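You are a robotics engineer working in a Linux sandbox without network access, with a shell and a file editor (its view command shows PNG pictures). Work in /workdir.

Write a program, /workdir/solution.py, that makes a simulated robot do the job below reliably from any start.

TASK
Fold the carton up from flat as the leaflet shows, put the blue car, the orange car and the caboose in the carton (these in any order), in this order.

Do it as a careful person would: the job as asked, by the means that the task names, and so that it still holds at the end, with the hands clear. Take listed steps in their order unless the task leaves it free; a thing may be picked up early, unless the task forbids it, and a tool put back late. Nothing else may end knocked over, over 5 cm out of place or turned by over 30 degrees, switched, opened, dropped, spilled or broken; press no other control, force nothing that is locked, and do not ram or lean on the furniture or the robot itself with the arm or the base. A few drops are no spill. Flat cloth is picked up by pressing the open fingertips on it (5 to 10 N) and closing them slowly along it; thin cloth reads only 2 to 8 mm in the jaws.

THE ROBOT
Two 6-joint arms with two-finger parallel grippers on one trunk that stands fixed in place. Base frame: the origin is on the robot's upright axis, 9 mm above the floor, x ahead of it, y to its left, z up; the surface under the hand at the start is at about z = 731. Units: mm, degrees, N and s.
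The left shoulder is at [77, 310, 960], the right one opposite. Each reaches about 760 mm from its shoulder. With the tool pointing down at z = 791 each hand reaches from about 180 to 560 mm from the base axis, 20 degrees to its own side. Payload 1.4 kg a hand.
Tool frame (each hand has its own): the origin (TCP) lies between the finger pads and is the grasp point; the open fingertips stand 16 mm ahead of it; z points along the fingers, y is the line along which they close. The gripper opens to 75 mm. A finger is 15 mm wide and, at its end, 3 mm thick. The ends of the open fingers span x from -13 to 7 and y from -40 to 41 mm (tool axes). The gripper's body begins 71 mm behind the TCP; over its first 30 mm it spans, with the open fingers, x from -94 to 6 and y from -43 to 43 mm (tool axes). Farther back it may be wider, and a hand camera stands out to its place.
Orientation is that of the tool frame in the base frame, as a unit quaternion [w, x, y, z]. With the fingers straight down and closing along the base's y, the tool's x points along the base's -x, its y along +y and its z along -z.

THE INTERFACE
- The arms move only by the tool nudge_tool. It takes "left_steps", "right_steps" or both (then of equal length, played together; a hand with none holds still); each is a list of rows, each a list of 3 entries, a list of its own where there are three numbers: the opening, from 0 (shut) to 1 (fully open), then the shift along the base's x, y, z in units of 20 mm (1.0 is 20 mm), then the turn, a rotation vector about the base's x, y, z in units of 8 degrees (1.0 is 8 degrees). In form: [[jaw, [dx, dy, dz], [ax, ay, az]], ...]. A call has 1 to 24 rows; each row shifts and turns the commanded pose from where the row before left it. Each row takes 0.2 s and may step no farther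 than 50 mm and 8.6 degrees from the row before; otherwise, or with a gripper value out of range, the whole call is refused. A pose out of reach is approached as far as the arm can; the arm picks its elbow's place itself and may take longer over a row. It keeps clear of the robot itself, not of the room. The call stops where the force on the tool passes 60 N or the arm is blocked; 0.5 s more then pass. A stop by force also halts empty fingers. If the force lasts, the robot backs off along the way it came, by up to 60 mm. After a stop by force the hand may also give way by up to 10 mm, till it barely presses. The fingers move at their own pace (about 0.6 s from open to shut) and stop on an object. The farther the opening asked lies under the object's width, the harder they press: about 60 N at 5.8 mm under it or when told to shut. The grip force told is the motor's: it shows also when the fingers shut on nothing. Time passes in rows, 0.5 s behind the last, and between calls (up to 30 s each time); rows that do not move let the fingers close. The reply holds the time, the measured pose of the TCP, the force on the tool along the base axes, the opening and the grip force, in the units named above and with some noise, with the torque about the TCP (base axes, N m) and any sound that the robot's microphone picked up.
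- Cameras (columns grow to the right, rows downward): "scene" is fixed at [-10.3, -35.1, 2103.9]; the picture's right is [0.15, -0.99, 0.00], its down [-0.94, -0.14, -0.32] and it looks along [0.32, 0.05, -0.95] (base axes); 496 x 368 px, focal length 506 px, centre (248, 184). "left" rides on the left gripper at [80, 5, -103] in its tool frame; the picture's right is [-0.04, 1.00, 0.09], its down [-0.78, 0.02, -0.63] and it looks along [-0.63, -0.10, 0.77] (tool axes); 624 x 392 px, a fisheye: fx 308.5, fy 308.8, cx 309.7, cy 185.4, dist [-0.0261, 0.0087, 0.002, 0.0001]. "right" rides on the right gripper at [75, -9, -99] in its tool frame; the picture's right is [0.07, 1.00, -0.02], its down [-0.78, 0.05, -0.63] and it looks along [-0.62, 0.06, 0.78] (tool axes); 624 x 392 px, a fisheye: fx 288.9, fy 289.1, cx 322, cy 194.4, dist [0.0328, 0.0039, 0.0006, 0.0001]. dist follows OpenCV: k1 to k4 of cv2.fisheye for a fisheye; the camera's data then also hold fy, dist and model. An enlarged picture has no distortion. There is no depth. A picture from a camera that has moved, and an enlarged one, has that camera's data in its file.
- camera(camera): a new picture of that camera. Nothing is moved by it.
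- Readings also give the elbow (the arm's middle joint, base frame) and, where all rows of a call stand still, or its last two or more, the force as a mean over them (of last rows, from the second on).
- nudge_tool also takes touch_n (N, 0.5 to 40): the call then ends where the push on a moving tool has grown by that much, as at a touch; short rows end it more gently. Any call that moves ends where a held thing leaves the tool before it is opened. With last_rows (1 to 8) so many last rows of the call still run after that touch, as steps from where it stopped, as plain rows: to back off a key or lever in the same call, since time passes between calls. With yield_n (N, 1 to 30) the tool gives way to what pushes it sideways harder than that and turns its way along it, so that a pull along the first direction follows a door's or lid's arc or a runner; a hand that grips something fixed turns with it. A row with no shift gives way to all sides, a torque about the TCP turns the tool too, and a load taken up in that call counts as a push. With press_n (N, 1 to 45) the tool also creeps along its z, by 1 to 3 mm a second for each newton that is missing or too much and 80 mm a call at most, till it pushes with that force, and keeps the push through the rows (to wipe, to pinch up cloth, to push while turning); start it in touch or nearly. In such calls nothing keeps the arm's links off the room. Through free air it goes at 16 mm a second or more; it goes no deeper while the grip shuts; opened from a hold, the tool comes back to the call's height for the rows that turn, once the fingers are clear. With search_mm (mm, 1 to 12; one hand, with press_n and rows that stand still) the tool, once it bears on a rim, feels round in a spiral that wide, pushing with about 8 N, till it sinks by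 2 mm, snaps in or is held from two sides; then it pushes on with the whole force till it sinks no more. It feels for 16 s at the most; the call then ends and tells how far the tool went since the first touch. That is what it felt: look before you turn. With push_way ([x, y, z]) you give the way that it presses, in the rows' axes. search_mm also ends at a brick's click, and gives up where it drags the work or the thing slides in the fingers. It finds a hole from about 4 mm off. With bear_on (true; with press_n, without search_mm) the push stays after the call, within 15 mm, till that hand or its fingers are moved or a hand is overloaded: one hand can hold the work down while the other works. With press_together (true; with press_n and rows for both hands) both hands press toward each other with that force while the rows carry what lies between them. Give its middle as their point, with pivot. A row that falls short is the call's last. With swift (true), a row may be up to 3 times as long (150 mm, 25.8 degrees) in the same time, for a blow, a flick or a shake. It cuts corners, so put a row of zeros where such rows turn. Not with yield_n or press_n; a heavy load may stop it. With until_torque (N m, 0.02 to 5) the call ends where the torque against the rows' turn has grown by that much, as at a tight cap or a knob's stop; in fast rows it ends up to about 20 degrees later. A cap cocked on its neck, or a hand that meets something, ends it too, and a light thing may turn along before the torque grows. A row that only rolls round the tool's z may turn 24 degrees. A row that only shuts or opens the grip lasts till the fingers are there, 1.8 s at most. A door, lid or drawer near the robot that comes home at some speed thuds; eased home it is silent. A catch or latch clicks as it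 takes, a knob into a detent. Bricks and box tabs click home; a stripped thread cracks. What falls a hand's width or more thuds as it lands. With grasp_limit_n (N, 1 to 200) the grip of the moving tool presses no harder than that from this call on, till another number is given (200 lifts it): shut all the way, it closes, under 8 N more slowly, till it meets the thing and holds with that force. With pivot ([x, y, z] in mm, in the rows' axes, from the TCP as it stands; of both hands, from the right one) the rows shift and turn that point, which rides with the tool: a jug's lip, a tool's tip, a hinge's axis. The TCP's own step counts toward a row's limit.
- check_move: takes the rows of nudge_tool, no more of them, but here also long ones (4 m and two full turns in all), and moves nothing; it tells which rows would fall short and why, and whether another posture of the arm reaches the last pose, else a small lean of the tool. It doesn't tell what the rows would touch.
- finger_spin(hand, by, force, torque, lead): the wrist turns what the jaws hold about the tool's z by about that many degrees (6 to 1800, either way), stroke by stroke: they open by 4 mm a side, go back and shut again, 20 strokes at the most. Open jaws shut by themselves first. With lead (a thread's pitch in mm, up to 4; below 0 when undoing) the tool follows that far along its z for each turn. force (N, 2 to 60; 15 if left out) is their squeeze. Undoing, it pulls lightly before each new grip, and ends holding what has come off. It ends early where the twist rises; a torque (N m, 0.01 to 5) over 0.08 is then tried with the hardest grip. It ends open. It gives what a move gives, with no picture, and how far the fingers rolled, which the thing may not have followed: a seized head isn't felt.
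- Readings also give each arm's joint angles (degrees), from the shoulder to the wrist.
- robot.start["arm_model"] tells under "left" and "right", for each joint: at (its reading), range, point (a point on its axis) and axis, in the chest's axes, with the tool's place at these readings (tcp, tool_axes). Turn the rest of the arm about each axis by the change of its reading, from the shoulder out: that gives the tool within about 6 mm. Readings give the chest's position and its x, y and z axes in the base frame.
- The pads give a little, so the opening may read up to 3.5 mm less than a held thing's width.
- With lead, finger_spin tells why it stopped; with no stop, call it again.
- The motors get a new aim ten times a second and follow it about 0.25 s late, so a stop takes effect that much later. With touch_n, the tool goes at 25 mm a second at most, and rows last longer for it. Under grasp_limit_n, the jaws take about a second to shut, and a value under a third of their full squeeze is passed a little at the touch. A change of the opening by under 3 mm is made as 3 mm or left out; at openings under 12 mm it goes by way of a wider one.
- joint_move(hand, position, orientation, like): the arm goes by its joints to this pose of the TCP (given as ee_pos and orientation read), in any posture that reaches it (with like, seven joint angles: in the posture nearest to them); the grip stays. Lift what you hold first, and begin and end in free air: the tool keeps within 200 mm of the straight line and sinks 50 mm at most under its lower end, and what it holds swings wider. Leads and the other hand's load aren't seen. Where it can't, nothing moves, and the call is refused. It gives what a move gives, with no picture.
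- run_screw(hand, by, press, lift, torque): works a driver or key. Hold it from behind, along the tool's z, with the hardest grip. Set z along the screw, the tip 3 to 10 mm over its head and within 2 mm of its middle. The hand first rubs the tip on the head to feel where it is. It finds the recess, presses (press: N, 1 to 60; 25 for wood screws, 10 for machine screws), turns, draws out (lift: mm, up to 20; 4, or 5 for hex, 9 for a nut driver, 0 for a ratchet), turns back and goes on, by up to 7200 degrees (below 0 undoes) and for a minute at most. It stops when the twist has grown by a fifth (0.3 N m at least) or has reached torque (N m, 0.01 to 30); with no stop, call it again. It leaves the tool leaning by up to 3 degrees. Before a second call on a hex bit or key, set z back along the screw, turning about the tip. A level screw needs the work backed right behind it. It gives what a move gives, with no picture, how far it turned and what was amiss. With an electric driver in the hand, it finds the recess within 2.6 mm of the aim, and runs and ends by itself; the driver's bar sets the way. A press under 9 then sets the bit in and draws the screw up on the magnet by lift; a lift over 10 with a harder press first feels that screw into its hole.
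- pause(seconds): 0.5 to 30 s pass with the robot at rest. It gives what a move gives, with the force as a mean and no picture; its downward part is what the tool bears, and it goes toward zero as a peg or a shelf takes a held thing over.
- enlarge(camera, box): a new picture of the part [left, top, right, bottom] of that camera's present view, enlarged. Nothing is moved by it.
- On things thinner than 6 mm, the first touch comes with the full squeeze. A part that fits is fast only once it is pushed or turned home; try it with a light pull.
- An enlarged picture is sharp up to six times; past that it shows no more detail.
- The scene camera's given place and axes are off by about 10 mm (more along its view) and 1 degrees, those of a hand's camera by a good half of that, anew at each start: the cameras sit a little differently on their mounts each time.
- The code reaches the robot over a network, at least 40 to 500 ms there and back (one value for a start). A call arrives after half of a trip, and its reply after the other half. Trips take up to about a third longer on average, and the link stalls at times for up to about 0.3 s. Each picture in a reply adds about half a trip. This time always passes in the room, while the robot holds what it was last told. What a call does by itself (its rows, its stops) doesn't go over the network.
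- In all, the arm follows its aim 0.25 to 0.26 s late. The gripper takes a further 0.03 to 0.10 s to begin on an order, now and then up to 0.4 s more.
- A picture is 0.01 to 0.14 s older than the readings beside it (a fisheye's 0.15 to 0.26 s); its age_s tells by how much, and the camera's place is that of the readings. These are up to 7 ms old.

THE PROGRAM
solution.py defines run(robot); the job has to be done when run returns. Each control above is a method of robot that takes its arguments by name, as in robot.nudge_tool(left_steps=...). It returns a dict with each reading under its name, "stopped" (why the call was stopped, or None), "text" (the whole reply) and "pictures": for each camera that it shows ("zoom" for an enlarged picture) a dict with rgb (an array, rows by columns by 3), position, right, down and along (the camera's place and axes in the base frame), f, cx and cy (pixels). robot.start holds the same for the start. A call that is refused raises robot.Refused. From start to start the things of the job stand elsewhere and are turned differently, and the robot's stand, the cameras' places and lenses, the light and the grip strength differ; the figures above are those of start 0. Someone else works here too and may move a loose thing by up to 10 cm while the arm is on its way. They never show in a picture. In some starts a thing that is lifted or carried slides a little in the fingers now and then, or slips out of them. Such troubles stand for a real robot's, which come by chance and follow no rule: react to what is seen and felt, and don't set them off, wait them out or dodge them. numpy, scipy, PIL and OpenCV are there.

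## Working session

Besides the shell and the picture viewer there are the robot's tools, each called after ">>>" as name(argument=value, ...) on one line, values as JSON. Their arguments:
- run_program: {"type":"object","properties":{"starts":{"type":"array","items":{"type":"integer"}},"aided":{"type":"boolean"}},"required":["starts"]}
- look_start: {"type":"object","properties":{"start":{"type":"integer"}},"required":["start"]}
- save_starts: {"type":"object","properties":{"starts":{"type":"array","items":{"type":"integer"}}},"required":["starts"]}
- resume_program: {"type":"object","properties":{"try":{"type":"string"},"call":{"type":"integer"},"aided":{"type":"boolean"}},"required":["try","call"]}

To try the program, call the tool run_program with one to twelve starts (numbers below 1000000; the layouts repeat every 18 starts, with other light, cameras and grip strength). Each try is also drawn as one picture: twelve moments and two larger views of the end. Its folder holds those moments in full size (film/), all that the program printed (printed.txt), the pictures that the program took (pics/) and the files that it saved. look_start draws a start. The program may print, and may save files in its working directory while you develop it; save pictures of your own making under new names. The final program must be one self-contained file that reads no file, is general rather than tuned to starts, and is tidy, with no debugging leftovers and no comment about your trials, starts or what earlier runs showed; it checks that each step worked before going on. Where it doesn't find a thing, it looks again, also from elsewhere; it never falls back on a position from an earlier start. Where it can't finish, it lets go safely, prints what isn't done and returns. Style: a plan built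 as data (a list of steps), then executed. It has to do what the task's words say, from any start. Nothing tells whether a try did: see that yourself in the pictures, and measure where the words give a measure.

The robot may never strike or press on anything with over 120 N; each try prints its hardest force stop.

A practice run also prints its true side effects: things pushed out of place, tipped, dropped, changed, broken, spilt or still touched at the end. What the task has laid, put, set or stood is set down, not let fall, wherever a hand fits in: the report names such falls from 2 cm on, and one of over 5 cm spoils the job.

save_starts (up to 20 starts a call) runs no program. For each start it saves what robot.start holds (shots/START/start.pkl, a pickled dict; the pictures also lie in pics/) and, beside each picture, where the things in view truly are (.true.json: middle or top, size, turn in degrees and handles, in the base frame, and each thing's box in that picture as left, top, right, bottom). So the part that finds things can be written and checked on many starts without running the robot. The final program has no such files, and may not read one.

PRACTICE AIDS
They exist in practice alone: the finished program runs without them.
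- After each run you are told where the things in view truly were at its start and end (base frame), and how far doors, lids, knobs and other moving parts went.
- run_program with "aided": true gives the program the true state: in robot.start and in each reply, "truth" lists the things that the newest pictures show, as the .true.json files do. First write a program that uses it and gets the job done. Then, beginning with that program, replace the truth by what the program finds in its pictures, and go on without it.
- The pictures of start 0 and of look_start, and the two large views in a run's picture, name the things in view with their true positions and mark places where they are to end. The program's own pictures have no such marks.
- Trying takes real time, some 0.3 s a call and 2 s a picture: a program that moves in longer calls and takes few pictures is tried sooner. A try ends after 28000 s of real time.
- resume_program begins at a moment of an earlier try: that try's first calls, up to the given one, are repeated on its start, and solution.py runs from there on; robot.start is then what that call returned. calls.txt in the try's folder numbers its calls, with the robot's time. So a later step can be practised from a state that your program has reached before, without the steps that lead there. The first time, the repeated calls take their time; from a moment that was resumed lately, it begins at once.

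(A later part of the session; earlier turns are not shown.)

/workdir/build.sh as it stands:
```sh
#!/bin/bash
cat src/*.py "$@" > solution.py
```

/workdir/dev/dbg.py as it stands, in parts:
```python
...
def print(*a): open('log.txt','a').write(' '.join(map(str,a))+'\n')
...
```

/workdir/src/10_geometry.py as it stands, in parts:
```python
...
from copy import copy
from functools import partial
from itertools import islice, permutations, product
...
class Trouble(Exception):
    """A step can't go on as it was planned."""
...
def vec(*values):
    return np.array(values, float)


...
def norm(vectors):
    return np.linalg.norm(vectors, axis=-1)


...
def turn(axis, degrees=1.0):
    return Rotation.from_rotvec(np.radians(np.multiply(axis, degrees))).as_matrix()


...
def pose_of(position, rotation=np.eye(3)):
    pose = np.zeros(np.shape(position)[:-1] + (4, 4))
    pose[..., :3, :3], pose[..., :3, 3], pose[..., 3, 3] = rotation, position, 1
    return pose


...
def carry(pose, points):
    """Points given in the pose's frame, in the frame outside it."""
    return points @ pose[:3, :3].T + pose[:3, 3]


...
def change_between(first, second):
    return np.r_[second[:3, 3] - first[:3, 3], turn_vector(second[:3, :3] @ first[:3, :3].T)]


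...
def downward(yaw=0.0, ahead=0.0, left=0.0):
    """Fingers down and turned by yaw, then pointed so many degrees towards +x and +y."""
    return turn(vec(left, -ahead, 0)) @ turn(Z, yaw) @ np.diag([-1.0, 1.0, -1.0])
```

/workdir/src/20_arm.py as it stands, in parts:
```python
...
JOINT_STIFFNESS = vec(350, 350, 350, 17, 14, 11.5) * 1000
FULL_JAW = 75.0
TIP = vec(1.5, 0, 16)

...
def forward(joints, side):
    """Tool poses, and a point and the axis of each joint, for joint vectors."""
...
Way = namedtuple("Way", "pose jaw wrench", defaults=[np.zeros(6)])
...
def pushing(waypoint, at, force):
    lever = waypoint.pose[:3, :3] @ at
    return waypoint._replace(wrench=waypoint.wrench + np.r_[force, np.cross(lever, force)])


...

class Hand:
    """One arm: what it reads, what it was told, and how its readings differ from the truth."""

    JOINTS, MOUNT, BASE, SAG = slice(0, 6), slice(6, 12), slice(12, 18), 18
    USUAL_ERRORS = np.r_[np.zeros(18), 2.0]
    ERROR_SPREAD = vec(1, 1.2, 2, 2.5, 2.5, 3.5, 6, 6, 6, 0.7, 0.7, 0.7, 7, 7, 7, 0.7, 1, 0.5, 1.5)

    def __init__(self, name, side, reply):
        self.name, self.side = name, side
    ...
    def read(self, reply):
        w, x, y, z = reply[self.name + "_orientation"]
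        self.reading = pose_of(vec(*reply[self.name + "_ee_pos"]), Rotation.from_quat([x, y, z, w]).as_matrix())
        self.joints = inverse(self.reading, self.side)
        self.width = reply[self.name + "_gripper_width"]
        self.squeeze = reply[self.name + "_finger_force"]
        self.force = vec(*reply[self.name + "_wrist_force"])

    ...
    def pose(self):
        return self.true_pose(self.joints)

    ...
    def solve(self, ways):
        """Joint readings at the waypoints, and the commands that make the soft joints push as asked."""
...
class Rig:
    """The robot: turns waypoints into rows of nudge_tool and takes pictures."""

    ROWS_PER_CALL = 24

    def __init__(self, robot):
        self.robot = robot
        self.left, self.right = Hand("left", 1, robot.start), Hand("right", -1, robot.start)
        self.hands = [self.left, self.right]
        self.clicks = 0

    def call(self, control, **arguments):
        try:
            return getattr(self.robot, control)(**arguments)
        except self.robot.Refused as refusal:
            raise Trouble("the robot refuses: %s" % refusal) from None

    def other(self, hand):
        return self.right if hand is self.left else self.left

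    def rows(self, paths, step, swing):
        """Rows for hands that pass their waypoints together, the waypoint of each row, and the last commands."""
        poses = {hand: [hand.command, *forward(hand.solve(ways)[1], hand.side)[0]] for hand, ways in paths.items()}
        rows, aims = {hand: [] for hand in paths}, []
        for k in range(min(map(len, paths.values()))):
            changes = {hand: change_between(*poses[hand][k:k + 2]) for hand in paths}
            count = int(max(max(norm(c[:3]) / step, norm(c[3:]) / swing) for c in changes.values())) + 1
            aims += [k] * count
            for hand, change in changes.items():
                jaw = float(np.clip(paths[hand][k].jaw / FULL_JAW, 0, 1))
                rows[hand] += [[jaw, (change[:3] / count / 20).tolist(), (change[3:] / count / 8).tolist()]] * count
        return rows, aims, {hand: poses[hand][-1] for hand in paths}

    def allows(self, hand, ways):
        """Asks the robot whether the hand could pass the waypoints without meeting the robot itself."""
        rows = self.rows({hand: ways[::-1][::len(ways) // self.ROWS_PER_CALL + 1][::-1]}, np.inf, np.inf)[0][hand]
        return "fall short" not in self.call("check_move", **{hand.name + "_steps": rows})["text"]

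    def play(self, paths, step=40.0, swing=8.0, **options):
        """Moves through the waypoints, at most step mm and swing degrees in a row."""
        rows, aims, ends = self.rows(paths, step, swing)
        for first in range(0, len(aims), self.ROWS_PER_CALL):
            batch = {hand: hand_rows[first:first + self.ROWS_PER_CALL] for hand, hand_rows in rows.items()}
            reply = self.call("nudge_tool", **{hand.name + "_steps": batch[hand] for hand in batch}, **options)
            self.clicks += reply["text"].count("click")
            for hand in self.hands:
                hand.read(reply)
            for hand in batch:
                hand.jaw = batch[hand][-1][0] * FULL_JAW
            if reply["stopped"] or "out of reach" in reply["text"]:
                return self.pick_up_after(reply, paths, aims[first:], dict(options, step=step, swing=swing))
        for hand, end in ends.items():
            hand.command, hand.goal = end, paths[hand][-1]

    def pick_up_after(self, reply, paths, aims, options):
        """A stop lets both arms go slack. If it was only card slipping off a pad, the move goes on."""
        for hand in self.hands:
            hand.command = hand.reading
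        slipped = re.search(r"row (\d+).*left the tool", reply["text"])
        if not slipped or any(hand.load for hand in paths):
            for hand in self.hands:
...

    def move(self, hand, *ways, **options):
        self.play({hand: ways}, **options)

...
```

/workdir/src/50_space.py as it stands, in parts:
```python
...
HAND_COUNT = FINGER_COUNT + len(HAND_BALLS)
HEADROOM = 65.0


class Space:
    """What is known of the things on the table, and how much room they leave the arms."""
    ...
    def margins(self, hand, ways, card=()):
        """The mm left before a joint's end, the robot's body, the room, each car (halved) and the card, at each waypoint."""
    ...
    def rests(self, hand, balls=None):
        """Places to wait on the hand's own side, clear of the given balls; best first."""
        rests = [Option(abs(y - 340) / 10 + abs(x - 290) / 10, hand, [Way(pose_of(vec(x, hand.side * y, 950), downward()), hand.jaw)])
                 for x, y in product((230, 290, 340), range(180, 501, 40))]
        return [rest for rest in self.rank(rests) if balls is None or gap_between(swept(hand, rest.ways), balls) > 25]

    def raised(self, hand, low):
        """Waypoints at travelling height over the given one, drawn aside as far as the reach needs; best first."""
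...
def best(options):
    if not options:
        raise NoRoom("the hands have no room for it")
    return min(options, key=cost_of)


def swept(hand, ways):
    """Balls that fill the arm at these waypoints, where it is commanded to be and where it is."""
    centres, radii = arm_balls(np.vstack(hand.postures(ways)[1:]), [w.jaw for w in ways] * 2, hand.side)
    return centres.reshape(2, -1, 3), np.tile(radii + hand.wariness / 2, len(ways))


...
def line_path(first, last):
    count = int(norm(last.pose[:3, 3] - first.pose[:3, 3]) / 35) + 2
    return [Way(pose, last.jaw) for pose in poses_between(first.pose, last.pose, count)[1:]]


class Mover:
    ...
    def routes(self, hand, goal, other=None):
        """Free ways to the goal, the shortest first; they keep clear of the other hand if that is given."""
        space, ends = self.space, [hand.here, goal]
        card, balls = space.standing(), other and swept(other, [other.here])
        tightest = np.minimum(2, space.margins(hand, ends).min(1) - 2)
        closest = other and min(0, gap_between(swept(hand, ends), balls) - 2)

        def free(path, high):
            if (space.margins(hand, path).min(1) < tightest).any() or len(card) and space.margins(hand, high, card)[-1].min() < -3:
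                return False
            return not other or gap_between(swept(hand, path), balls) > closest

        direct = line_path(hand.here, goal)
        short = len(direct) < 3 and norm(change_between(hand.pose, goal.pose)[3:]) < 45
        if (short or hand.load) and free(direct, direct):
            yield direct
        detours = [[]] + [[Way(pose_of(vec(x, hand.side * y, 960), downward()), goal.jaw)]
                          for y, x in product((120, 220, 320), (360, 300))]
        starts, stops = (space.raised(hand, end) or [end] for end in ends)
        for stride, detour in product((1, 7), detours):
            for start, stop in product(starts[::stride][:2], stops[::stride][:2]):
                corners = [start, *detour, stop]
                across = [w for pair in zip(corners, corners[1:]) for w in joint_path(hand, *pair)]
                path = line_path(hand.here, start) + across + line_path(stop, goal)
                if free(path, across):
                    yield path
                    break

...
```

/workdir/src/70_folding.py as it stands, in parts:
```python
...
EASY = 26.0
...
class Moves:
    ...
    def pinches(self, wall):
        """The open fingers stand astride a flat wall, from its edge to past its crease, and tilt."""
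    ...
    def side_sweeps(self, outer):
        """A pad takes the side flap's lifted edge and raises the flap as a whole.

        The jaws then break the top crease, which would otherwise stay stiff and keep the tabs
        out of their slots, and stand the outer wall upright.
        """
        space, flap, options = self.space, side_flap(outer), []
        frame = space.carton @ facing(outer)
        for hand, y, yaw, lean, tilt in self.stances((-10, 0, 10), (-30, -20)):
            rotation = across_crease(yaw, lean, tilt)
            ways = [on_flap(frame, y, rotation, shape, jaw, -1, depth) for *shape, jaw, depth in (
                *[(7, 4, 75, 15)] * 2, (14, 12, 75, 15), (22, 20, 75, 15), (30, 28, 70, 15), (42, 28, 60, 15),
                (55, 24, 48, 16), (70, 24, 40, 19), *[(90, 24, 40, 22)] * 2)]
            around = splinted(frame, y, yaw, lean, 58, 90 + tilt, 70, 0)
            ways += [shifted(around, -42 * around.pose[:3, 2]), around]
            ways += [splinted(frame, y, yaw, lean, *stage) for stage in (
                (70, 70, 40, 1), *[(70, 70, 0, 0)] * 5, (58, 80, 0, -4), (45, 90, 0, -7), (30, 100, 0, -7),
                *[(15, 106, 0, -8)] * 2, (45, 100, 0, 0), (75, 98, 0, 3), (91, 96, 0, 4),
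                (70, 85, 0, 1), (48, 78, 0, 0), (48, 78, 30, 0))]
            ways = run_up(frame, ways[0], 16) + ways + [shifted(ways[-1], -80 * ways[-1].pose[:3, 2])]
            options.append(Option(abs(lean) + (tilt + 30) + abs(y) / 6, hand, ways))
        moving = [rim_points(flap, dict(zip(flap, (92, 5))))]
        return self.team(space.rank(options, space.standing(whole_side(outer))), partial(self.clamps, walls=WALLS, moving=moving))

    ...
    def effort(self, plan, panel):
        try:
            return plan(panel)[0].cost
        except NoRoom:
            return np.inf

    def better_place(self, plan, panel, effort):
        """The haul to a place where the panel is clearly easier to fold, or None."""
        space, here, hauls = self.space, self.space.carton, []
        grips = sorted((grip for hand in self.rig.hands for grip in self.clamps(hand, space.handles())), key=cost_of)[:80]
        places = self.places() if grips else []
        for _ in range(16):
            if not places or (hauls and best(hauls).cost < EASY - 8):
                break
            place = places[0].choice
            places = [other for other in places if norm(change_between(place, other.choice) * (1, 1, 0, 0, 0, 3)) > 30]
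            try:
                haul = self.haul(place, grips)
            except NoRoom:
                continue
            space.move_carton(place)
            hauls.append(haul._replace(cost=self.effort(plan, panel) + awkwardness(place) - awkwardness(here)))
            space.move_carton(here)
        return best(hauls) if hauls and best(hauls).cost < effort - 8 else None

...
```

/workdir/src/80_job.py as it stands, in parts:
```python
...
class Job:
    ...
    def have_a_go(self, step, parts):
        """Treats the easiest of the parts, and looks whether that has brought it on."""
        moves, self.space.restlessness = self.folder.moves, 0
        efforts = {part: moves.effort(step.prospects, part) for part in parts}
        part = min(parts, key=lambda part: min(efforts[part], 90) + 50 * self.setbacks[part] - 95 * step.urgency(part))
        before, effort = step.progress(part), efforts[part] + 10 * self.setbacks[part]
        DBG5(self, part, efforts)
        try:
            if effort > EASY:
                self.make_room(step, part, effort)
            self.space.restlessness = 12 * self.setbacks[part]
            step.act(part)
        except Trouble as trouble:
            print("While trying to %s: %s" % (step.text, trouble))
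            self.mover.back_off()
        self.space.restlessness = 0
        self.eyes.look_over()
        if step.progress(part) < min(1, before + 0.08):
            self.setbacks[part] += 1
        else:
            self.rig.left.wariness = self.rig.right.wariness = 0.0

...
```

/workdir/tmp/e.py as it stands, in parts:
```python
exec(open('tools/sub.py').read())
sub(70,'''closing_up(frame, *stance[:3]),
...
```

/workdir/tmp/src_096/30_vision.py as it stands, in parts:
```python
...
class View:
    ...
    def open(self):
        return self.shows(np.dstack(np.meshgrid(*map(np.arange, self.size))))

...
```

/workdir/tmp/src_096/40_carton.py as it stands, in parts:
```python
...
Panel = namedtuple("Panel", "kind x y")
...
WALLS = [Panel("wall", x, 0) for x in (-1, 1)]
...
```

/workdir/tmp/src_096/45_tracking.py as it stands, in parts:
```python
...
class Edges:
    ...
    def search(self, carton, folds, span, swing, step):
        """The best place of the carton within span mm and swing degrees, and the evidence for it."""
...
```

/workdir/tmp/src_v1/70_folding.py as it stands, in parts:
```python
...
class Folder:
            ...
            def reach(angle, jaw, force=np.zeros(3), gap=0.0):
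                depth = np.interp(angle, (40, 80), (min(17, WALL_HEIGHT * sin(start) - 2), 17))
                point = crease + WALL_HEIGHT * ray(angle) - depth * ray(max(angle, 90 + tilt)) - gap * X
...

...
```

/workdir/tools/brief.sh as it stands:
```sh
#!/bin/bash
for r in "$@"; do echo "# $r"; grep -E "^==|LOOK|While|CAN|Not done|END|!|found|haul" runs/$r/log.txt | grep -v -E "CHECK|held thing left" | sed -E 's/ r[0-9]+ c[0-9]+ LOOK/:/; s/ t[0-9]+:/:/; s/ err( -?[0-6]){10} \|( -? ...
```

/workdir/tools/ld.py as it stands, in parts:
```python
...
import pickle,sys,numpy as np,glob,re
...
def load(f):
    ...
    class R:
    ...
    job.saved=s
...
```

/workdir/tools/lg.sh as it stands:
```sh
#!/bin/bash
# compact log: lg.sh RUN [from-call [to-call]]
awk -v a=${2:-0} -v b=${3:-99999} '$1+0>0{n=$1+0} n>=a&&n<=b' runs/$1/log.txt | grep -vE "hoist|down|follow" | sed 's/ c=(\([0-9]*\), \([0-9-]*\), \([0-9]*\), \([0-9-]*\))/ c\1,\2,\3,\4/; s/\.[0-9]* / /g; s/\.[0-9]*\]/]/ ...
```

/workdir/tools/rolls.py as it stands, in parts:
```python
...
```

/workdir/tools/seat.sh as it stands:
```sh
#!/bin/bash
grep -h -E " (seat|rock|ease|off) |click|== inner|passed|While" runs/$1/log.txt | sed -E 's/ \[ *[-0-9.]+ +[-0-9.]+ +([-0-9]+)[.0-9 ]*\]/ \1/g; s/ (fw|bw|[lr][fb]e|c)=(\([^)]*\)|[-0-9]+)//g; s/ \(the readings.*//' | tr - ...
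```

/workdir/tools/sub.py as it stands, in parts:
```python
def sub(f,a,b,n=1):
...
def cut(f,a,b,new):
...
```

```bash
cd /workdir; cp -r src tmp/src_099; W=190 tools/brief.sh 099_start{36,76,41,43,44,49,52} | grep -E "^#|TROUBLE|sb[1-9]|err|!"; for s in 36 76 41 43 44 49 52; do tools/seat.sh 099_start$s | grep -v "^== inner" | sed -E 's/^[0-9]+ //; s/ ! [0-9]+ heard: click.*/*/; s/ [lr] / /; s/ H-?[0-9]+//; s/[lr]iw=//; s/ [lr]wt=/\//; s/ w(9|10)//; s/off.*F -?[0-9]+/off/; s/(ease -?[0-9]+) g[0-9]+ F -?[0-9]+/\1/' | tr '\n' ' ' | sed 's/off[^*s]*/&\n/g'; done
```

```text
# 099_start36
== inner   ! 454 stopped in row 10 (right hand): the force on the tool passed its limit at 60 N (the readings are from after the stop)
TROUBLE stopped in row 10 (right hand): the force on the tool passed its limit at 60 N (the readings are from after the stop) 467: 87 86 83 82 90 90 90 37 43 179
== inner 0 1 0 sb1 CK 528: box
== inner 0 1 0 sb1 544: box
! off bl(-3 -15 -1 y0 r0 L+0)
# 099_start76
  ! 189 left hand out of reach: row 1 (row 1: the arm would meet the robot's body; short by 3.0 mm and 1.0 degrees)
TROUBLE a pose was out of reach   ! 192 left hand out of reach: row 2 (row 2: the arm would meet the robot's body; short by 11.0 mm and 0.0 degrees)
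== wall -1 0 58 sb1 haul l(377, 82, 749, -68) 231: 0 71 1 -3 0 -3
== wall -1 0 4 sb1 275: 22 71 1 -3 0 -3
== wall -1 0 4 sb1 299: 72 71 -3 -3 -3 -3
e13 e20 e38 == ear 1 1 inf haul r(325, 92, 746, -77)   ! 389 right hand out of reach: row 1 (row 1: the arm would meet the robot's body; short by 4.0 mm and 0.0 degrees)
TROUBLE a pose was out of reach 401: 58 57 80 -3 82 76
== ear 1 1 52 sb1 haul l(310, 94, 746, -74) 418: 58 72 80 -2 82 75
== inner 0 1 16   ! 525 right hand out of reach: row 5 (row 5: the arm would meet the robot's body; short by 10.0 mm and 0.0 degrees)
TROUBLE a pose was out of reach 535: 58 72 79 83 82 76 31 37 37 42
TROUBLE the hands have no room for it 560: 58 72 79 83 81 76 21 36 37 42
== inner 0 1 0 sb1 CK 609: 87 87 90 90 81 74 16 90 179 43
== inner 0 1 0 sb1 625: 87 87 90 90 81 74 16 90 179 43
== inner 0 -1 62 sb1 haul l(328, 102, 748, -90) 642: 88 88 90 90 81 74 12 90 179 43
== inner 0 -1 0 sb1 699: box
# 099_start41
== wall -1 0 19 sb1 haul l(384, 80, 748, -91) 195: 0 69
TROUBLE no free way for the left hand 210: 0 69
== wall -1 0 20 sb2 haul l(389, 79, 750, -91) 226: 0 69
! off or(-13 9 -7 y15 r0 L+0)
== wall -1 0 20 sb2 haul l(387, 79, 750, -91) 262: 12 69
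! off or(-13 9 -7 y15 r0 L+0)
! off or(-13 9 -7 y15 r0 L+0)
== wall -1 0 14 sb2 haul l(388, 80, 749, -92) 300: 21 69
! off or(-14 4 -7 y18 r0 L+0)
! off or(-14 5 -2 y-3 r0 L+0)
! off or(-14 5 -2 y-3 r0 L+0)
# 099_start43
! off ca(-8 -13 -5 y0 r0 L+0)
w11 w8 e11 e14 e14 ! off ca(-8 -12 -5 y0 r0 L+0)
# 099_start44
# 099_start49
w15 w15 ! off ca(0 19 -7 y1 r0 L-6)
! off ca(1 15 -7 y0 r0 L-6)
! off ca(7 17 -7 y10 r0 L-6)
! off ca(2 14 -7 y0 r0 L-6)
== inner 0 -1 15 476: 75 77 83 82 82 82 52 37 30 106 err 0 -1 0 0 8 5 1 -1 3 -1 |
== inner 0 1 inf haul l(423, 72, 756, -96) 493: 74 74 83 82 81 81 50 36 30 106 err 0 0 0 0 7 9 1 -1 3 -1 |
== inner 0 -1 0 sb1 CK 597: box
== inner 0 -1 0 sb1 614: box
! off ca(5 15 -7 y1 r0 L-6)
# 099_start52
428: 72 72 81 82 82 83 41 38 36 35 err 0 1 0 0 0 0 1 -4 9 1 |
seat -24 g17 F 35 107.5/72.7 rock -24 g17 F 38 107.0/73.1 seat -25 g17 F 47 106.8/73.3 rock -25 g18 F 50 106.6/73.5 ease -16  seat -12 g40 F 31 103.5/76.8 * rock -14 g41 F 30 100.4/80.0 ease -7  off 99.4/79.8  ! 454 
stopped in row 10 (right hand): the force on the tool passed its limit at 60 N While trying to roll the side walls over till their tabs click: stopped in row 10 (right hand): the force on t seat -20 g14 F 29 107.5/72.6 rock -20 g14 F 29 105.3/75.0 seat -23 g14 F 37 105.2 rock -23 g13 F 37 104.8/75.4 seat -23 g14 F 44  rock -23 g14 F 44 104.5/75.7 ease -14  seat -5 g38 F 30 101.4/79.0 * rock -7 g39 F 28 99.5/80.9 riw=88.8 ease -1  off 98.4/80.8 ! off bl(-3 -15 -1 y0 r0 L+0) 
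While trying to raise the front and the back wall: a pose was out of reach While trying to fold the four ears in: a pose was out of reach While trying to roll the side walls over till their tabs click: a pose was out of reach While trying to roll the side walls over till their tabs click: the hands have no room for it seat -9 g33 F 29 115.4/64.4 rock -11 g35 F 29 109.0/71.1 seat -13 g34 F 42 108.0/72.2 * rock -15 g35 F 41 100.1/80.3 ease -7  off 99.0/80.3 
* seat -18 g29 F 47 98.9 ease -9  off 97.0 
While trying to raise the front and the back wall: no free way for the left hand ! off or(-13 9 -7 y15 r0 L+0) ! off or(-13 9 -7 y15 r0 L+0) ! off or(-13 9 -7 y15 r0 L+0) ! off or(-14 4 -7 y18 r0 L+0) 
seat -8 g33 F 31 113.6/66.3 rock -10 g34 F 29 111.6/68.4 seat -13 g33 F 41 111.3/68.7 rock -15 g35 F 37 108.5/71.7 seat -15 g33 F 43 107.9/72.3 rock -17 g35 F 45 104.0/76.2 ease -8  seat -8 g18 F 30 102.0/78.3 * rock -10 g19 F 29 99.2/81.2 ease -4  off 98.3/80.9 
seat -16 g26 F 31 113.2/66.7 rock -17 g28 F 30 107.1/73.1 seat -21 g26 F 45 106.0/74.2 * rock -23 g29 F 41 98.5/81.8 ease -12  off 87.6 riw=97.6/81.7 ! off or(-14 5 -2 y-3 r0 L+0) ! off or(-14 5 -2 y-3 r0 L+0) 
! off ca(-8 -13 -5 y0 r0 L+0) ! off ca(-8 -12 -5 y0 r0 L+0) 
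seat -21 g35 F 35 114.2/65.6 rock -23 g36 F 31 106.7/73.5 * seat -27 g36 F 50 100.0/80.3 ease -11  off 100.0/79.2 
* seat -12 g17 F 30 97.9/82.5 ease -8  off 97.1/82.1 
seat -14 g31 F 31 111.5/68.6 * rock -15 g20 F 29 99.8/80.6 ease -10  off 99.9/79.4 
* seat -14 g26 F 31 101.0/79.4 rock -17 g28 F 29 98.2/82.2 seat -21 g28 F 42 86.4/94.1 rock -24 g28 F 39 86.3 ease -14  off/93.0 
! off ca(0 19 -7 y1 r0 L-6) ! off ca(1 15 -7 y0 r0 L-6) ! off ca(7 17 -7 y10 r0 L-6) ! off ca(2 14 -7 y0 r0 L-6) 
seat -29 g16 F 31 111.8/68.2 rock -29 g16 F 34 112.7/67.2 seat -31 g15 F 48  rock -31 g16 F 49 113.4/66.5 ease -17  seat -14 w8 g31 F 30 119.2/60.4 rock -17 g33 F 29 117.0/62.7 seat -20 g32 F 41 112.4/67.6 rock -24 g34 F 37 111.2/68.9 seat -26 g32 F 44 110.8/69.2 rock -30 g34 F 38 110.5/69.5 ease -17  seat -14 w8 g40 F 30 119.2/60.4 rock -16 g34 F 29 117.4/62.3 seat -19 g33 F 44 114.5/65.4 rock -22 g36 F 37 111.6/68.4 ease -9  off -0.9 riw=69.5 row=53/37.7 
* seat -13 g24 F 33 99.8/80.6 ease -5  off 98.1/81.2 
seat -28 g32 F 43 111.3/68.7 rock -28 g33 F 46 112.8/67.2 ease -17 w8 g31 F 8  seat -18 w8 g40 F 37 118.7/60.9 rock -21 g35 F 33 112.2/67.8 seat -24 g35 F 47 101.1/79.2 * rock -28 g36 F 45 101.0/79.4 ease -17  off 101.1/78.1 ! off ca(5 15 -7 y1 r0 L-6) 
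* seat -11 g14 F 29 97.8/82.6 ease -4  off 95.8/83.4 
* seat -11 g14 F 32 99.0/81.4 ease -5  off 97.8/81.5 
```

```bash
cd /workdir && W=110 tools/lg.sh 099_start36 450 456; echo; W=120 tools/lg.sh 099_start41 80 250 | grep -v "^! off" | cut -c1-110 | sed -E 's/ t[0-9]+ r[0-9]+ c[0-9]+//; s/ err.*//' ; echo;  W=120 tools/lg.sh 099_start76 180 193 | cut -c1-110;  W=120 tools/lg.sh 099_start76 382 390 | cut -c1-110;  W=120 tools/lg.sh 099_start76 519 526 | cut -c1-110
```

```text
450 hover l sh0 [-0 -0 2] [0 0 0 ]
453 under l [-1 3 0] w15 g0 F [-6 5 4] H33 lbe=78 liw=4 low=26 lwt=62.5
 ! 454 stopped in row 10 (right hand): the force on the tool passed its limit at 60 N (the readings are from a
While trying to roll the side walls over till their tabs click: stopped in row 10 (right hand): the force on t

80 rel l [-144 -89 80] w75 g0 F [-1 -1 -4] H1 bw=13 c340,102,748,-79
87 LOOK 0 13 0 0 0 0 0 0 0 0
== wall 1 0 19 sb0
91 hover l sh0 [-2 1 1] [0 0 0]
94 close l [-137 -90 -5 ] w66 g12 F [-5 3 31] H-2 bw=14 c340,102,748,-78
97 tilt l [-120 -89 30] w62 g11 F [-1 1 43] H-2 bw=54 c340,102,748,-79
98 rel l [-141 -88 80] w75 g0 F [ 0 1 -3] H-2 bw=25 c338,102,748,-78
105 LOOK 0 25 0 0 0 0 0 0 0 0
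== wall 1 0 5 sb0
112 hover r sh0 [ 0 -0 -1] [-0 0 0]
116 hold r [-6 -4 -9] w0 g41 F [-2 -1 33] H2 
120 hover l sh0 [-1 1 0] [ 0 -0 0]
125 w21 l [ 1 -0 -6] w54 g0 F [ 1 0 -3] H34 bw=69 lbe=-1 rbe=-1
137 LOOK 0 69 0 -1 0 -1 0 0 0 0
== wall -1 0 57 sb0
143 hover l sh0 [-3 -1 0] [ 0 -0 0]
145 grip l [-1 1 -2] w2 g30 F [-1 1 0] H1 bw=89 c336,102,748,-79
146 haul l [ 0 -0 -4] w2 g30 F [-9 6 1] H2 low=1 c390,77,751,-90
154 LOOK 0 69 1 -1 0 -1 0 0 0 0
160 hover l sh0 [-1 3 -2] [0 0 0]
165 close l [-155 1 -3] w69 g6 F [ 4 -3 32] H1 c389,78,748,-90
168 tilt l [-122 3 23] w47 g0 F [ 0 -2 35] H1 c388,78,748,-90
169 rel l [-136 -2 79] w75 g0 F [ 1 1 -3] H1 c391,76,748,-90
176 LOOK 0 69 1 -1 0 -1 0 0 0 0
== wall -1 0 19 sb1
182 hover l sh0 [-2 0 -0] [ 0 -0 0]
186 grip l [-5 4 -1] w2 g30 F [ 3 -3 2] H0 bw=89 c387,77,748,-90
187 haul l [-4 3 -6] w2 g30 F [ 0 -1 0] H-1 c384,80,748,-91
195 LOOK 0 69 1 -1 0 -1 0 0 0 0
While trying to raise the front and the back wall: no free way for the left hand
210 LOOK 0 69 1 -1 0 -1 0 0 0 0
== wall -1 0 20 sb2
214 hover l sh0 [-2 1 0] [ 0 -0 0]
217 grip l [-0 -0 1] w2 g30 F [-8 5 1] H0 bw=88 c384,79,749,-91
218 haul l [ 0 0 -3] w2 g31 F [-9 6 0] H2 c389,79,750,-91
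226 LOOK 0 69 0 -1 0 -1 0 0 0 0
232 hover l sh0 [-1 2 -1] [0 0 0]
236 close l [-149 1 -2] w70 g6 F [-2 0 31] H-1 c387,79,748,-91
239 tilt l [-131 3 28] w64 g10 F [-4 -3 37] H-2 fw=33 c386,79,748,-91
240 rel l [-136 -2 69] w74 g0 F [ 1 -1 -4] H-1 fw=12 c388,79,748,-91
247 LOOK 12 69 0 -1 0 -1 0 0 0 0
== wall -1 0 20 sb2

185 hover l sh0 [-1 -0 -1] [0 0 0]
188 close l [-144 -24 -5 ] w66 g11 F [ 1 -2 31] H2 c339,81,746,-78
 ! 189 left hand out of reach, approached as far as the arm can: row 1 (row 1: the arm would meet the robot's 
While trying to raise the front and the back wall: a pose was out of reach
 ! 192 left hand out of reach, approached as far as the arm can: row 2 (row 2: the arm would meet the robot's 
385 hover r sh0 [0 0 1] [ 0 -0 -0]
387 grip r [4 0 4] w2 g29 F [ 2 3 14] H2 fw=88 c395,88,746,-65
388 haul r [15 -0 -0] w2 g29 F [ 5 0 13] H1 fw=84 c325,92,746,-77
 ! 389 right hand out of reach, approached as far as the arm can: row 1 (row 1: the arm would meet the robot's
While trying to fold the four ears in: a pose was out of reach
519 t1129 r1385 c282 LOOK 58 72 79 83 82 76 31 37 37 42 err 0 0 0 0 0 0 2 0 2 -1 | -1 1 1
== inner 0 1 16 sb0
523 hover r sh0 [ 0 -0 0 ] [-0 -0 -0]
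 ! 525 right hand out of reach, approached as far as the arm can: row 5 (row 5: the arm would meet the robot's
While trying to roll the side walls over till their tabs click: a pose was out of reach
```

```bash
cd /workdir && cat > dev/t8.py <<'E'
def run(robot):
    rig=Rig(robot); L,R=rig.hands
    def show(r):
        print([l[:260] for l in r['text'].split('\n') if 'reach' in l or 'stopped' in l],r['time_s'],r['left_ee_pos'],r['left_wrist_force'],r['right_ee_pos'],r['right_wrist_force'])
    rig.play({L:[Way(pose_of(vec(330,250,900),downward()),0),Way(pose_of(vec(330,250,775),downward()),0)],R:[Way(pose_of(vec(330,-150,900),downward()),0),Way(pose_of(vec(330,-150,775),downward()),0)]})
    row=lambda x,z:[0,[x/20,0,z/20],[0,0,0]]
    show(robot.nudge_tool(right_steps=[row(0,-3)]*20,touch_n=12))
    show(robot.nudge_tool(right_steps=[row(0,-2)]*3))
    show(robot.nudge_tool(left_steps=[row(-10,0)]*10+[row(10,0)]*5))
    show(robot.nudge_tool(left_steps=[row(0,0)]*2))
    show(robot.nudge_tool(left_steps=[row(10,0)]*2))
    show(robot.nudge_tool(left_steps=[row(0,-3)]*20,touch_n=12))
    show(robot.nudge_tool(left_steps=[row(0,-2)]*3))
    show(robot.nudge_tool(left_steps=[[0,[0,0,0],[0,-.5,0]]]*10))
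    show(robot.nudge_tool(left_steps=[row(0,0)]*2))
E
./build.sh dev/t8.py; W=110 tools/lg.sh 099_start36 425 450 | sed -E 's/ t[0-9]+ r[0-9]+ c[0-9]+//; s/ err.*//' | tail -7
```

```text
426 ease r [-0 2 -7] w9 g40 F [6 5 0] H26 
427 off r [ 2 -106 83] w22 g0 F [ 0 1 -3] H26 lbe=77 riw=99 rwt=79.8
435 LOOK 86 87 80 77 90 90 90 22 43 179
== inner 0 1 0 sb0
440 hover r sh0 [-0 -1 -0] [-0 -0 0 ]
445 hold r [-9 -8 -8] w0 g11 F [-1 -1 33] H-3 fw=87
450 hover l sh0 [-0 -0 2] [0 0 0 ]
```

>>> run_program(starts=[0], aided=true)

```text
start 0: the program ran to its end; ended at 18 s after 10 calls; force stops 0; side effects: stock box board is still touched; stock box right inner is still touched; picture: runs/100_start0/film.png
truly, at the start (base frame, mm): carton middle [407.0, 32.0, 741.0], turned -93.0 degrees; blue car middle [557.0, -308.0, 764.0], turned -135.0 degrees; carton inside top [411.0, 32.0, 743.0], turned -93.0 degrees; orange car middle [407.0, -367.0, 762.0], turned 41.0 degrees; caboose middle [376.0, 389.0, 768.0], turned -83.0 degrees; carton right front ear middle [288.0, -106.0, 741.0], turned to -0.0 degrees (shut 90.0, open 0.0); carton right wall top middle [397.0, -143.0, 741.0], turned to 0.0 degrees (shut 90.0, open 0.0); carton right inner wall middle [395.0, -177.0, 741.0], turned to 0.0 degrees (shut 90.0, open 0.0); carton right outer wall middle [399.0, -109.0, 741.0], turned to 0.0 degrees (shut 90.0, open 0.0); carton front wall middle [295.0, 38.0, 741.0], turned to -0.0 degrees (shut 90.0, open 0.0); carton left inner wall middle [419.0, 240.0, 741.0], turned to 0.0 degrees (shut 90.0, open 0.0); carton right back ear middle [509.0, -119.0, 741.0], turned to -0.0 degrees (shut 90.0, open 0.0); stock box kit board middle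 [403.0, 30.0, 735.0], turned -82.0 degrees; carton left front ear middle [305.0, 183.0, 741.0], turned to -0.0 degrees (shut 90.0, open 0.0); carton left wall top middle [417.0, 207.0, 741.0], turned to -0.0 degrees (shut 90.0, open 0.0); carton left outer wall middle [415.0, 173.0, 741.0], turned to 0.0 degrees (shut 90.0, open 0.0)
truly, at the end (base frame, mm): carton middle [407.0, 32.0, 741.0], turned -93.0 degrees; blue car middle [557.0, -308.0, 764.0], turned -135.0 degrees; carton inside top [411.0, 32.0, 743.0], turned -93.0 degrees; orange car middle [407.0, -367.0, 762.0], turned 41.0 degrees; caboose middle [376.0, 389.0, 768.0], turned -83.0 degrees; carton right front ear middle [288.0, -106.0, 741.0], turned to -0.0 degrees (shut 90.0, open 0.0); carton right wall top middle [397.0, -143.0, 741.0], turned to -0.1 degrees (shut 90.0, open 0.0); carton right inner wall middle [395.0, -177.0, 741.0], turned to 0.1 degrees (shut 90.0, open 0.0); carton left front ear middle [305.0, 183.0, 741.0], turned to 0.0 degrees (shut 90.0, open 0.0); carton right outer wall middle [399.0, -109.0, 741.0], turned to -0.0 degrees (shut 90.0, open 0.0); carton left inner wall middle [419.0, 240.0, 741.0], turned to 0.0 degrees (shut 90.0, open 0.0); carton left wall top middle [417.0, 207.0, 741.0], turned to 0.0 degrees (shut 90.0, open 0.0); carton left outer wall middle [415.0, 173.0, 741.0], turned to 0.0 degrees (shut 90.0, open 0.0); carton right back ear middle [509.0, -119.0, 741.0], turned to -0.0 degrees (shut 90.0, open 0.0); carton front wall middle [295.0, 38.0, 741.0], turned to 0.0 degrees (shut 90.0, open 0.0); stock box kit board middle [402.0, 30.0, 735.0], turned -82.0 degrees
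truly, parts that move: carton right front ear turns from 90 (shut) to 0 (open) degrees: -0 at the start, -0 to -0 on the way, -0 at the end; carton right wall top turns from 90 (shut) to 0 (open) degrees: 0 at the start, -0.1 to 0 on the way, -0.1 at the end; carton right inner wall turns from 90 (shut) to 0 (open) degrees: 0 at the start, 0 to 0.2 on the way, 0.1 at the end; carton right outer wall turns from 90 (shut) to 0 (open) degrees: 0 at the start, 0 to 0 on the way, -0 at the end; carton front wall turns from 90 (shut) to 0 (open) degrees: -0 at the start, -0 to -0 on the way, 0 at the end; carton left inner wall turns from 90 (shut) to 0 (open) degrees: 0 at the start, 0 to 0 on the way, 0 at the end; carton right back ear turns from 90 (shut) to 0 (open) degrees: -0 at the start, -0 to -0 on the way, -0 at the end; carton left front ear turns from 90 (shut) to 0 (open) degrees: -0 at the start, -0 to -0 on the way, 0 at the end
["stopped in row 9 (right hand): the force on the tool changed by as much as was asked; the commanded pose now lies on the row's line, as far along as the tool got"] 5.0 [326.7, 250.2, 776.7] [-1.5, -1.0, 1.0] [326.5, -150.5, 758.8] [-2.8, -0.5, 4.4]
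[] 6.2 [326.7, 250.2, 776.7] [-0.9, 0.5, 0.8] [326.1, -150.9, 757.7] [-1.8, -1.1, 16.9]
[] 9.8 [278.8, 249.5, 776.2] [-4.3, -0.2, 1.0] [326.0, -150.9, 757.7] [-2.2, -0.2, 16.3]
[] 10.8 [277.6, 249.7, 776.5] [-5.0, -0.8, 1.8] [326.0, -150.9, 757.7] [-1.1, -0.8, 17.0]
[] 11.8 [299.1, 249.9, 776.2] [-4.0, -0.2, 1.8] [326.0, -150.9, 757.7] [-1.5, -0.6, 16.1]
["stopped in row 11 (left hand): the force on the tool changed by as much as was asked; the commanded pose now lies on the row's line, as far along as the tool got"] 14.5 [295.2, 250.3, 754.7] [-1.7, -0.6, 4.1] [326.0, -150.3, 759.0] [-0.4, -1.4, 4.3]
[] 15.7 [294.9, 250.0, 753.5] [-0.1, 1.1, 19.7] [326.0, -150.2, 759.0] [-0.1, 0.4, 3.1]
["left hand out of reach, approached as far as the arm can: row 5 (row 5: the arm would meet the robot's body; short by 0.0 mm and 4.0 degrees)"] 17.2 [286.4, 250.9, 752.8] [-2.7, 0.1, 44.0] [326.2, -150.1, 759.0] [-0.9, -0.9, 2.6]
[] 18.2 [286.4, 251.0, 752.8] [-1.6, 0.5, 43.3] [326.2, -150.1, 759.0] [-0.9, 0.1, 2.9]
```

```bash
cd /workdir && grep -n "def nudged" -A4 src/10_geometry.py; cat > tmp/e1.py <<'E'
exec(open('tools/sub.py').read())
cut(20,'    def rows(self','    def move(self','''    def rows(self, paths, step, swing):
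        """Rows for hands that pass their waypoints together, and the waypoint at which each row aims."""
        poses = {hand: [hand.command, *forward(hand.solve(ways)[1], hand.side)[0]] for hand, ways in paths.items()}
        rows, aims = {hand: [] for hand in paths}, []
        for k in range(min(map(len, paths.values()))):
            changes = {hand: change_between(*poses[hand][k:k + 2]) for hand in paths}
            count = int(max(max(norm(c[:3]) / step, norm(c[3:]) / swing) for c in changes.values())) + 1
            aims += [k] * count
            for hand, change in changes.items():
                jaw = float(np.clip(paths[hand][k].jaw / FULL_JAW, 0, 1))
                rows[hand] += [[jaw, *(change / count / ROW_UNITS).reshape(2, 3).tolist()]] * count
        return rows, aims

    def allows(self, hand, ways):
        """Asks the robot whether the hand could pass the waypoints without meeting the robot itself."""
        rows = self.rows({hand: ways[::-1][::len(ways) // ROWS_PER_CALL + 1][::-1]}, np.inf, np.inf)[0][hand]
        return "fall short" not in self.call("check_move", **{hand.name + "_steps": rows})["text"]

    def send(self, batch, options):
        """Runs rows. A stop lets both arms go slack; a row that falls short ends the call, but leaves them pushing."""
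        reply = self.call("nudge_tool", **{hand.name + "_steps": rows for hand, rows in batch.items()}, **options)
        short = re.search(r"(\\w+) hand out of reach.*?row (\\d+).*?short by ([\\d.]+) mm and ([\\d.]+)", reply["text"])
        self.clicks += reply["text"].count("click")
        for hand, rows in batch.items():
            changes = [np.ravel(row[1:]) * ROW_UNITS for row in rows[:short and int(short[2])]]
            if short and short[1] == hand.name:
                length = norm(changes[-1][:3]) + norm(changes[-1][3:]) + 1e-6
                changes[-1] *= max(0, 1 - (float(short[3]) + float(short[4])) / length)
            hand.command, hand.jaw = reduce(nudged, changes, hand.command), rows[len(changes) - 1][0] * FULL_JAW
        for hand in self.hands:
            hand.read(reply)
            if reply["stopped"]:
                hand.command = hand.reading
        return reply

    def play(self, paths, step=40.0, swing=8.0, dodges=3, **options):
        """Moves through the waypoints, at most step mm and swing degrees in a row.

        The move goes on where card has only slipped off a pad, or where a hand can lean away from the robot's body.
        """
        rows, aims = self.rows(paths, step, swing)
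        for first in range(0, len(aims), ROWS_PER_CALL):
            reply = self.send({hand: own[first:first + ROWS_PER_CALL] for hand, own in rows.items()}, options)
            short = [hand for hand in paths if hand.name + " hand out of reach" in reply["text"]]
            slipped = not any(hand.load for hand in paths) and re.search(r"row (\\d+).*left the tool", reply["text"])
            cramped = dodges and re.search(r"row (\\d+): the arm would meet the robot's body", reply["text"])
            if slipped:
                passed = aims[min(first + int(slipped[1]), len(aims) - 1)]
                rest = {hand: paths.get(hand, [hand.goal] * (aims[-1] + 1))[passed:] for hand in self.hands}
                return self.play(rest, step, swing, dodges, **options)
            if cramped:
                passed = aims[first + int(cramped[1]) - 1]
                rest = {hand: [leant_ahead(w, 3 * (hand in short)) for w in ways[passed:]] for hand, ways in paths.items()}
                return self.play(rest, step, swing, dodges - 1, **options)
            if reply["stopped"] or short:
                for hand in self.hands:
                    hand.goal = hand.here
                    hand.wariness += 6 * (hand in short)
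                raise Trouble(reply["stopped"] or "a pose was out of reach")
        for hand, ways in paths.items():
            hand.goal = ways[-1]

''')
sub(20,'''    ROWS_PER_CALL = 24

''','')
sub(20,'''FULL_JAW = 75.0
''','''ROWS_PER_CALL, ROW_UNITS = 24, vec(20, 20, 20, 8, 8, 8)
FULL_JAW = 75.0
''')
sub(20,'''class Hand:''','''def leant_ahead(waypoint, angle):
    """The waypoint with the hand leaning farther away from the robot, about its fingertips."""
    rotation = turn(Y, angle) @ waypoint.pose[:3, :3]
    return waypoint._replace(pose=pose_of(carry(waypoint.pose, TIP) - rotation @ TIP, rotation))


class Hand:''')
sub(10,'from functools import partial','from functools import partial, reduce')
# no pointless hauls
sub(70,'''        places = self.places() if grips else []
        for _ in range(16):
            if not places or (hauls and best(hauls).cost < EASY - 8):
                break
            place = places[0].choice
            places = [other for other in places if norm(change_between(place, other.choice) * (1, 1, 0, 0, 0, 3)) > 30]
''','''        places, place = self.places() if grips else [], here
        for _ in range(16):
            places = [other for other in places if norm(change_between(place, other.choice) * (1, 1, 0, 0, 0, 3)) > 30]
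            if not places or (hauls and best(hauls).cost < EASY - 8):
                break
            place = places[0].choice
''')
sub(80,'efforts[part] + 10 * self.setbacks[part]','efforts[part] + 6 * self.setbacks[part]')
E
python3 tmp/e1.py; python3 tools/rolls.py 099; cat > tmp/q.py <<'E'
exec(open('tools/ld.py').read())
job=load('runs/099_start41/state_195.pkl'); sp=job.space; m=job.folder.moves; mv=job.mover
sp.restlessness=12
for k in range(8):
    o=m.pinches(WALLS[0])[0]; h=o.hand; ot=job.rig.other(h)
    r=next(mv.routes(h,o.ways[0]),[])
    print(h.name,round(o.cost),o.ways[0].pose[:3,3],o.ways[0].pose[:3,2]*100,len(r),len(sp.rests(ot,swept(h,o.ways))),len(sp.rests(ot,swept(h,o.ways+r))))
E
python3 tmp/q.py
```

```text
89:def nudged(pose, change):
90-    """The pose shifted by change[:3] and turned on the spot by change[3:]."""
91-    return pose_of(pose[:3, 3] + change[:3], turn(change[3:]) @ pose[:3, :3])
92-
93-
09936 r u:33/54/3 w12:91/67/6 w2:90/67/6 w3:89/98/38 w24:90/70/109 s:90/72/107 r:90/73/107 s:90/73/106 r:90/73/106 w3:90/74/106 w15:90/75/104 s:90/76/103 CK r:90/80/100 w3:90/80/100
09936 l u:36/48/1 w12:86/68/5 w2:87/67/5 w3:90/99/31 w24:90/70/109 s:90/72/107 r:90/75/105 s:90/75/105 r:90/75/104 s:90/75/104 r:90/75/104 w3:90/75/104 w15:90/78/102 s:90/79/101 CK r:90/80/99 w3:90/81/99
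09941 l u:35/52/1 w12:90/66/5 w2:90/66/4 w3:90/98/36 w24:90/66/113 w12:90/66/113 w15:90/65/114 w12:90/66/113 w18:90/66/113 s:90/66/113 r:90/68/111 s:90/68/111 r:90/71/108 s:90/72/107 r:90/76/104 w3:90/77/103 w15:90/77/102 s:90/78/102 CK r:90/81/99 w3:90/81/99
09941 r u:14/68/4 w12:84/67/5 w2:82/70/5 w3:90/99/38 w24:90/69/110 w12:90/67/112 w15:90/66/113 w12:90/67/112 w18:90/66/113 s:90/66/113 r:90/73/107 s:90/74/106 CK r:90/81/98 w3:90/82/98
09943 r u:41/43/0 w12:88/67/5 w2:88/66/5 w3:90/69/65 w24:90/65/114 w12:90/65/114 w15:90/66/113 w12:90/67/112 w18:90/65/114 s:90/65/114 r:90/73/106 CK s:90/80/100 w3:90/80/99
09943 l u:38/50/1 w12:90/70/5 w2:90/72/6 w3:90/99/36 w24:90/65/114 CK s:90/82/97 w3:90/82/97
09944 l u:41/42/0 w12:90/68/5 w2:89/67/5 w3:90/70/66 w24:90/66/113 w12:90/65/114 w15:90/65/114 w12:90/65/114 w18:90/65/114 s:90/68/111 CK r:90/80/99 w3:90/80/99
09944 r u:38/45/0 w12:86/70/4 w2:87/70/4 w3:90/99/29 CK w24:90/80/99 w12:90/80/100 w15:90/79/101 w12:90/79/101 w18:90/79/101 s:90/79/101 r:90/82/98 s:90/94/86 r:90/94/86 w3:90/94/86
09949 r u:44/?/0 w12:90/60/5 w2:90/60/5 w3:90/68/64 w24:90/64/114 s:90/68/111 r:90/67/112 s:90/67/112 r:90/66/113 w3:90/66/113 w15:90/60/119 s:90/60/119 r:90/62/117 s:90/67/112 r:90/68/111 s:90/69/110 r:90/69/110 w3:90/69/111 w15:90/60/119 s:90/60/119 r:90/62/117 s:90/65/114 r:90/68/111 w3:90/69/111
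09949 l u:42/44/2 w12:90/66/7 w2:90/64/6 w3:90/99/31 w24:90/65/114 w12:90/66/113 w15:90/72/107 w12:90/71/108 w18:90/71/108 CK s:90/80/99 w3:90/81/98
09949 r u:52/39/71 w10:90/39/71 w2:88/39/71 w3:86/51/90 w24:90/61/118 s:90/68/111 r:90/67/112 w3:90/67/112 w15:90/60/119 s:90/60/118 r:90/67/112 s:90/79/101 CK r:90/79/101 w3:90/79/101
09952 r u:41/41/-0 w12:88/66/5 w2:87/64/4 w3:90/99/29 w24:90/68/111 CK s:90/82/97 w3:90/83/96
09952 l u:37/49/2 w12:90/67/6 w2:90/67/6 w3:90/99/34 w24:90/64/115 w12:90/66/113 CK s:90/81/99 w3:90/81/98
09976 l u:42/41/0 w12:90/61/5 w2:90/61/5 w3:90/99/32 w24:90/66/113 w12:90/67/112 w15:90/67/112 w12:90/70/109 w18:90/64/115 s:90/64/115 r:90/71/109 s:90/72/108 CK r:90/80/100 w3:90/80/99
09976 r u:16/?/11 w12:86/?/13 w2:87/?/12 w3:90/?/32 w24:90/?/111 w12:90/?/104 w15:90/?/104 w12:90/?/104 w18:90/?/103 CK s:90/?/98 w3:90/?/97
left 4 [262.  53. 792.] [   4.    0. -100.] 0 16 16
left 9 [262. 115. 792.] [  4.  17. -98.] 9 17 17
left 4 [262.  53. 792.] [   4.    0. -100.] 0 16 16
left 5 [262.  83. 792.] [   4.    0. -100.] 8 17 17
left 4 [262.  53. 792.] [   4.    0. -100.] 0 16 16
left 6 [262.  53. 792.] [   4.    0. -100.] 0 16 16
left 9 [262. 115. 792.] [  4.  17. -98.] 8 17 17
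left 6 [262.  23. 792.] [   4.    0. -100.] 9 14 13
```

```bash
cd /workdir && W=110 tools/lg.sh 093_start8 | grep -E "^[0-9]+ w" | sed -n 1,22p | sed -E 's/ (fw|bw|[lr][fb]e)=[-0-9]+//g; s/ c[0-9].*//'; cat > tmp/q.py <<'E'
exec(open('tools/ld.py').read())
job=load('runs/099_start41/state_195.pkl'); sp=job.space; m=job.folder.moves; mv=job.mover
o=m.pinches(WALLS[0])[0]; h=o.hand; goal=o.ways[0]
print(goal.pose,h.pose); ends=[h.here,goal]
print(sp.margins(h,ends).T)
st=sp.raised(h,goal); print([s.pose[:3,3] for s in st[:4]],len(st),len(sp.raised(h,h.here)))
for s in st[:2]+st[7:8]: print(sp.margins(h,line_path(s,goal)).min(1))
E
python3 tmp/q.py
```

```text
[[ -0.   1.   0. 262.]
 [  1.   0.   0.  53.]
 [ -0.   0.  -1. 792.]
 [  0.   0.   0.   1.]] [[ -1.   0.  -0. 343.]
 [  0.   1.  -0. 279.]
 [  0.  -0.  -1. 890.]
 [  0.   0.   0.   1.]]
[[ 59. 156.  80.  58. 152.  79. 110. 519. 133. 257. 190.  51. 210. 244.]
 [ 53.  36.  15.  53.  34.  16. 164. 229. 203. 370.  95. 123.  78. 127.]]
[array([262., 103., 870.]), array([262.,  53., 870.]), array([250., 119., 870.]), array([291.,  19., 870.])] 39 47
[ 44.  36.   0.  42.  32.   1. 127. 229. 203. 307.  95. 117.  78. 127.]
[ 43.  34.  -3.  42.  31.  -3. 135. 229. 203. 309.  95. 123.  78. 127.]
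[ 40.  31.  -1.  39.  28.  -1. 114. 229. 203. 296.  95. 114.  78. 127.]
```

```bash
cd /workdir && cat > tmp/e1.py <<'E'
exec(open('tools/sub.py').read())
sub(50,'''        tightest = np.minimum(2, space.margins(hand, ends).min(1) - 2)
''','''        tightest = np.minimum(2, space.margins(hand, ends).min(1) - 2)
        tightest[:OWN_MARGINS] -= 7
''')
sub(50,'''HEADROOM = 65.0
''','''HEADROOM = 65.0
# So many of the margins concern only the robot itself, which has the last word on them.
OWN_MARGINS = 8
''')
E
python3 tmp/e1.py; cat > tmp/q.py <<'E'
exec(open('tools/ld.py').read())
for f in sorted(glob.glob('runs/099_*/log.txt')):
    n=0; out=[]
    for l in open(f):
        if 'LOOK' in l: n=int(l.split()[0])
        if l.startswith('== outer') :
            job=load(f[:-7]+'state_%d.pkl'%n); m=job.folder.moves; p=Panel('outer',0,int(l.split()[3]))
            out.append((n,p.y,l.split()[4],'%.0f'%m.effort(m.side_sweeps,p)))
    print(f[9:16],out)
E
sed -i 's/\*\[(15, 106, 0, -8)\] \* 2, (45, 100, 0, 0)/(15, 108, 0, -8), *[(8, 116, 0, -8)] * 2, (45, 100, 0, 0)/' src/70_folding.py; OMP_NUM_THREADS=1 python3 tmp/q.py
```

```text
start36 [(333, -1, '0', '0'), (361, 1, '4', '4')]
start41 [(454, 1, '0', '0'), (483, -1, '32', '32')]
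start43 [(334, 1, '21', '21'), (360, -1, '47', '47')]
start44 [(332, 1, '2', '2'), (365, -1, '74', '74')]
start49 [(343, 1, '0', '0'), (372, -1, '32', '32')]
start52 [(356, 1, '6', '6'), (383, -1, '51', '51')]
start76 [(445, 1, '13', '14'), (474, -1, 'inf', 'inf')]
```

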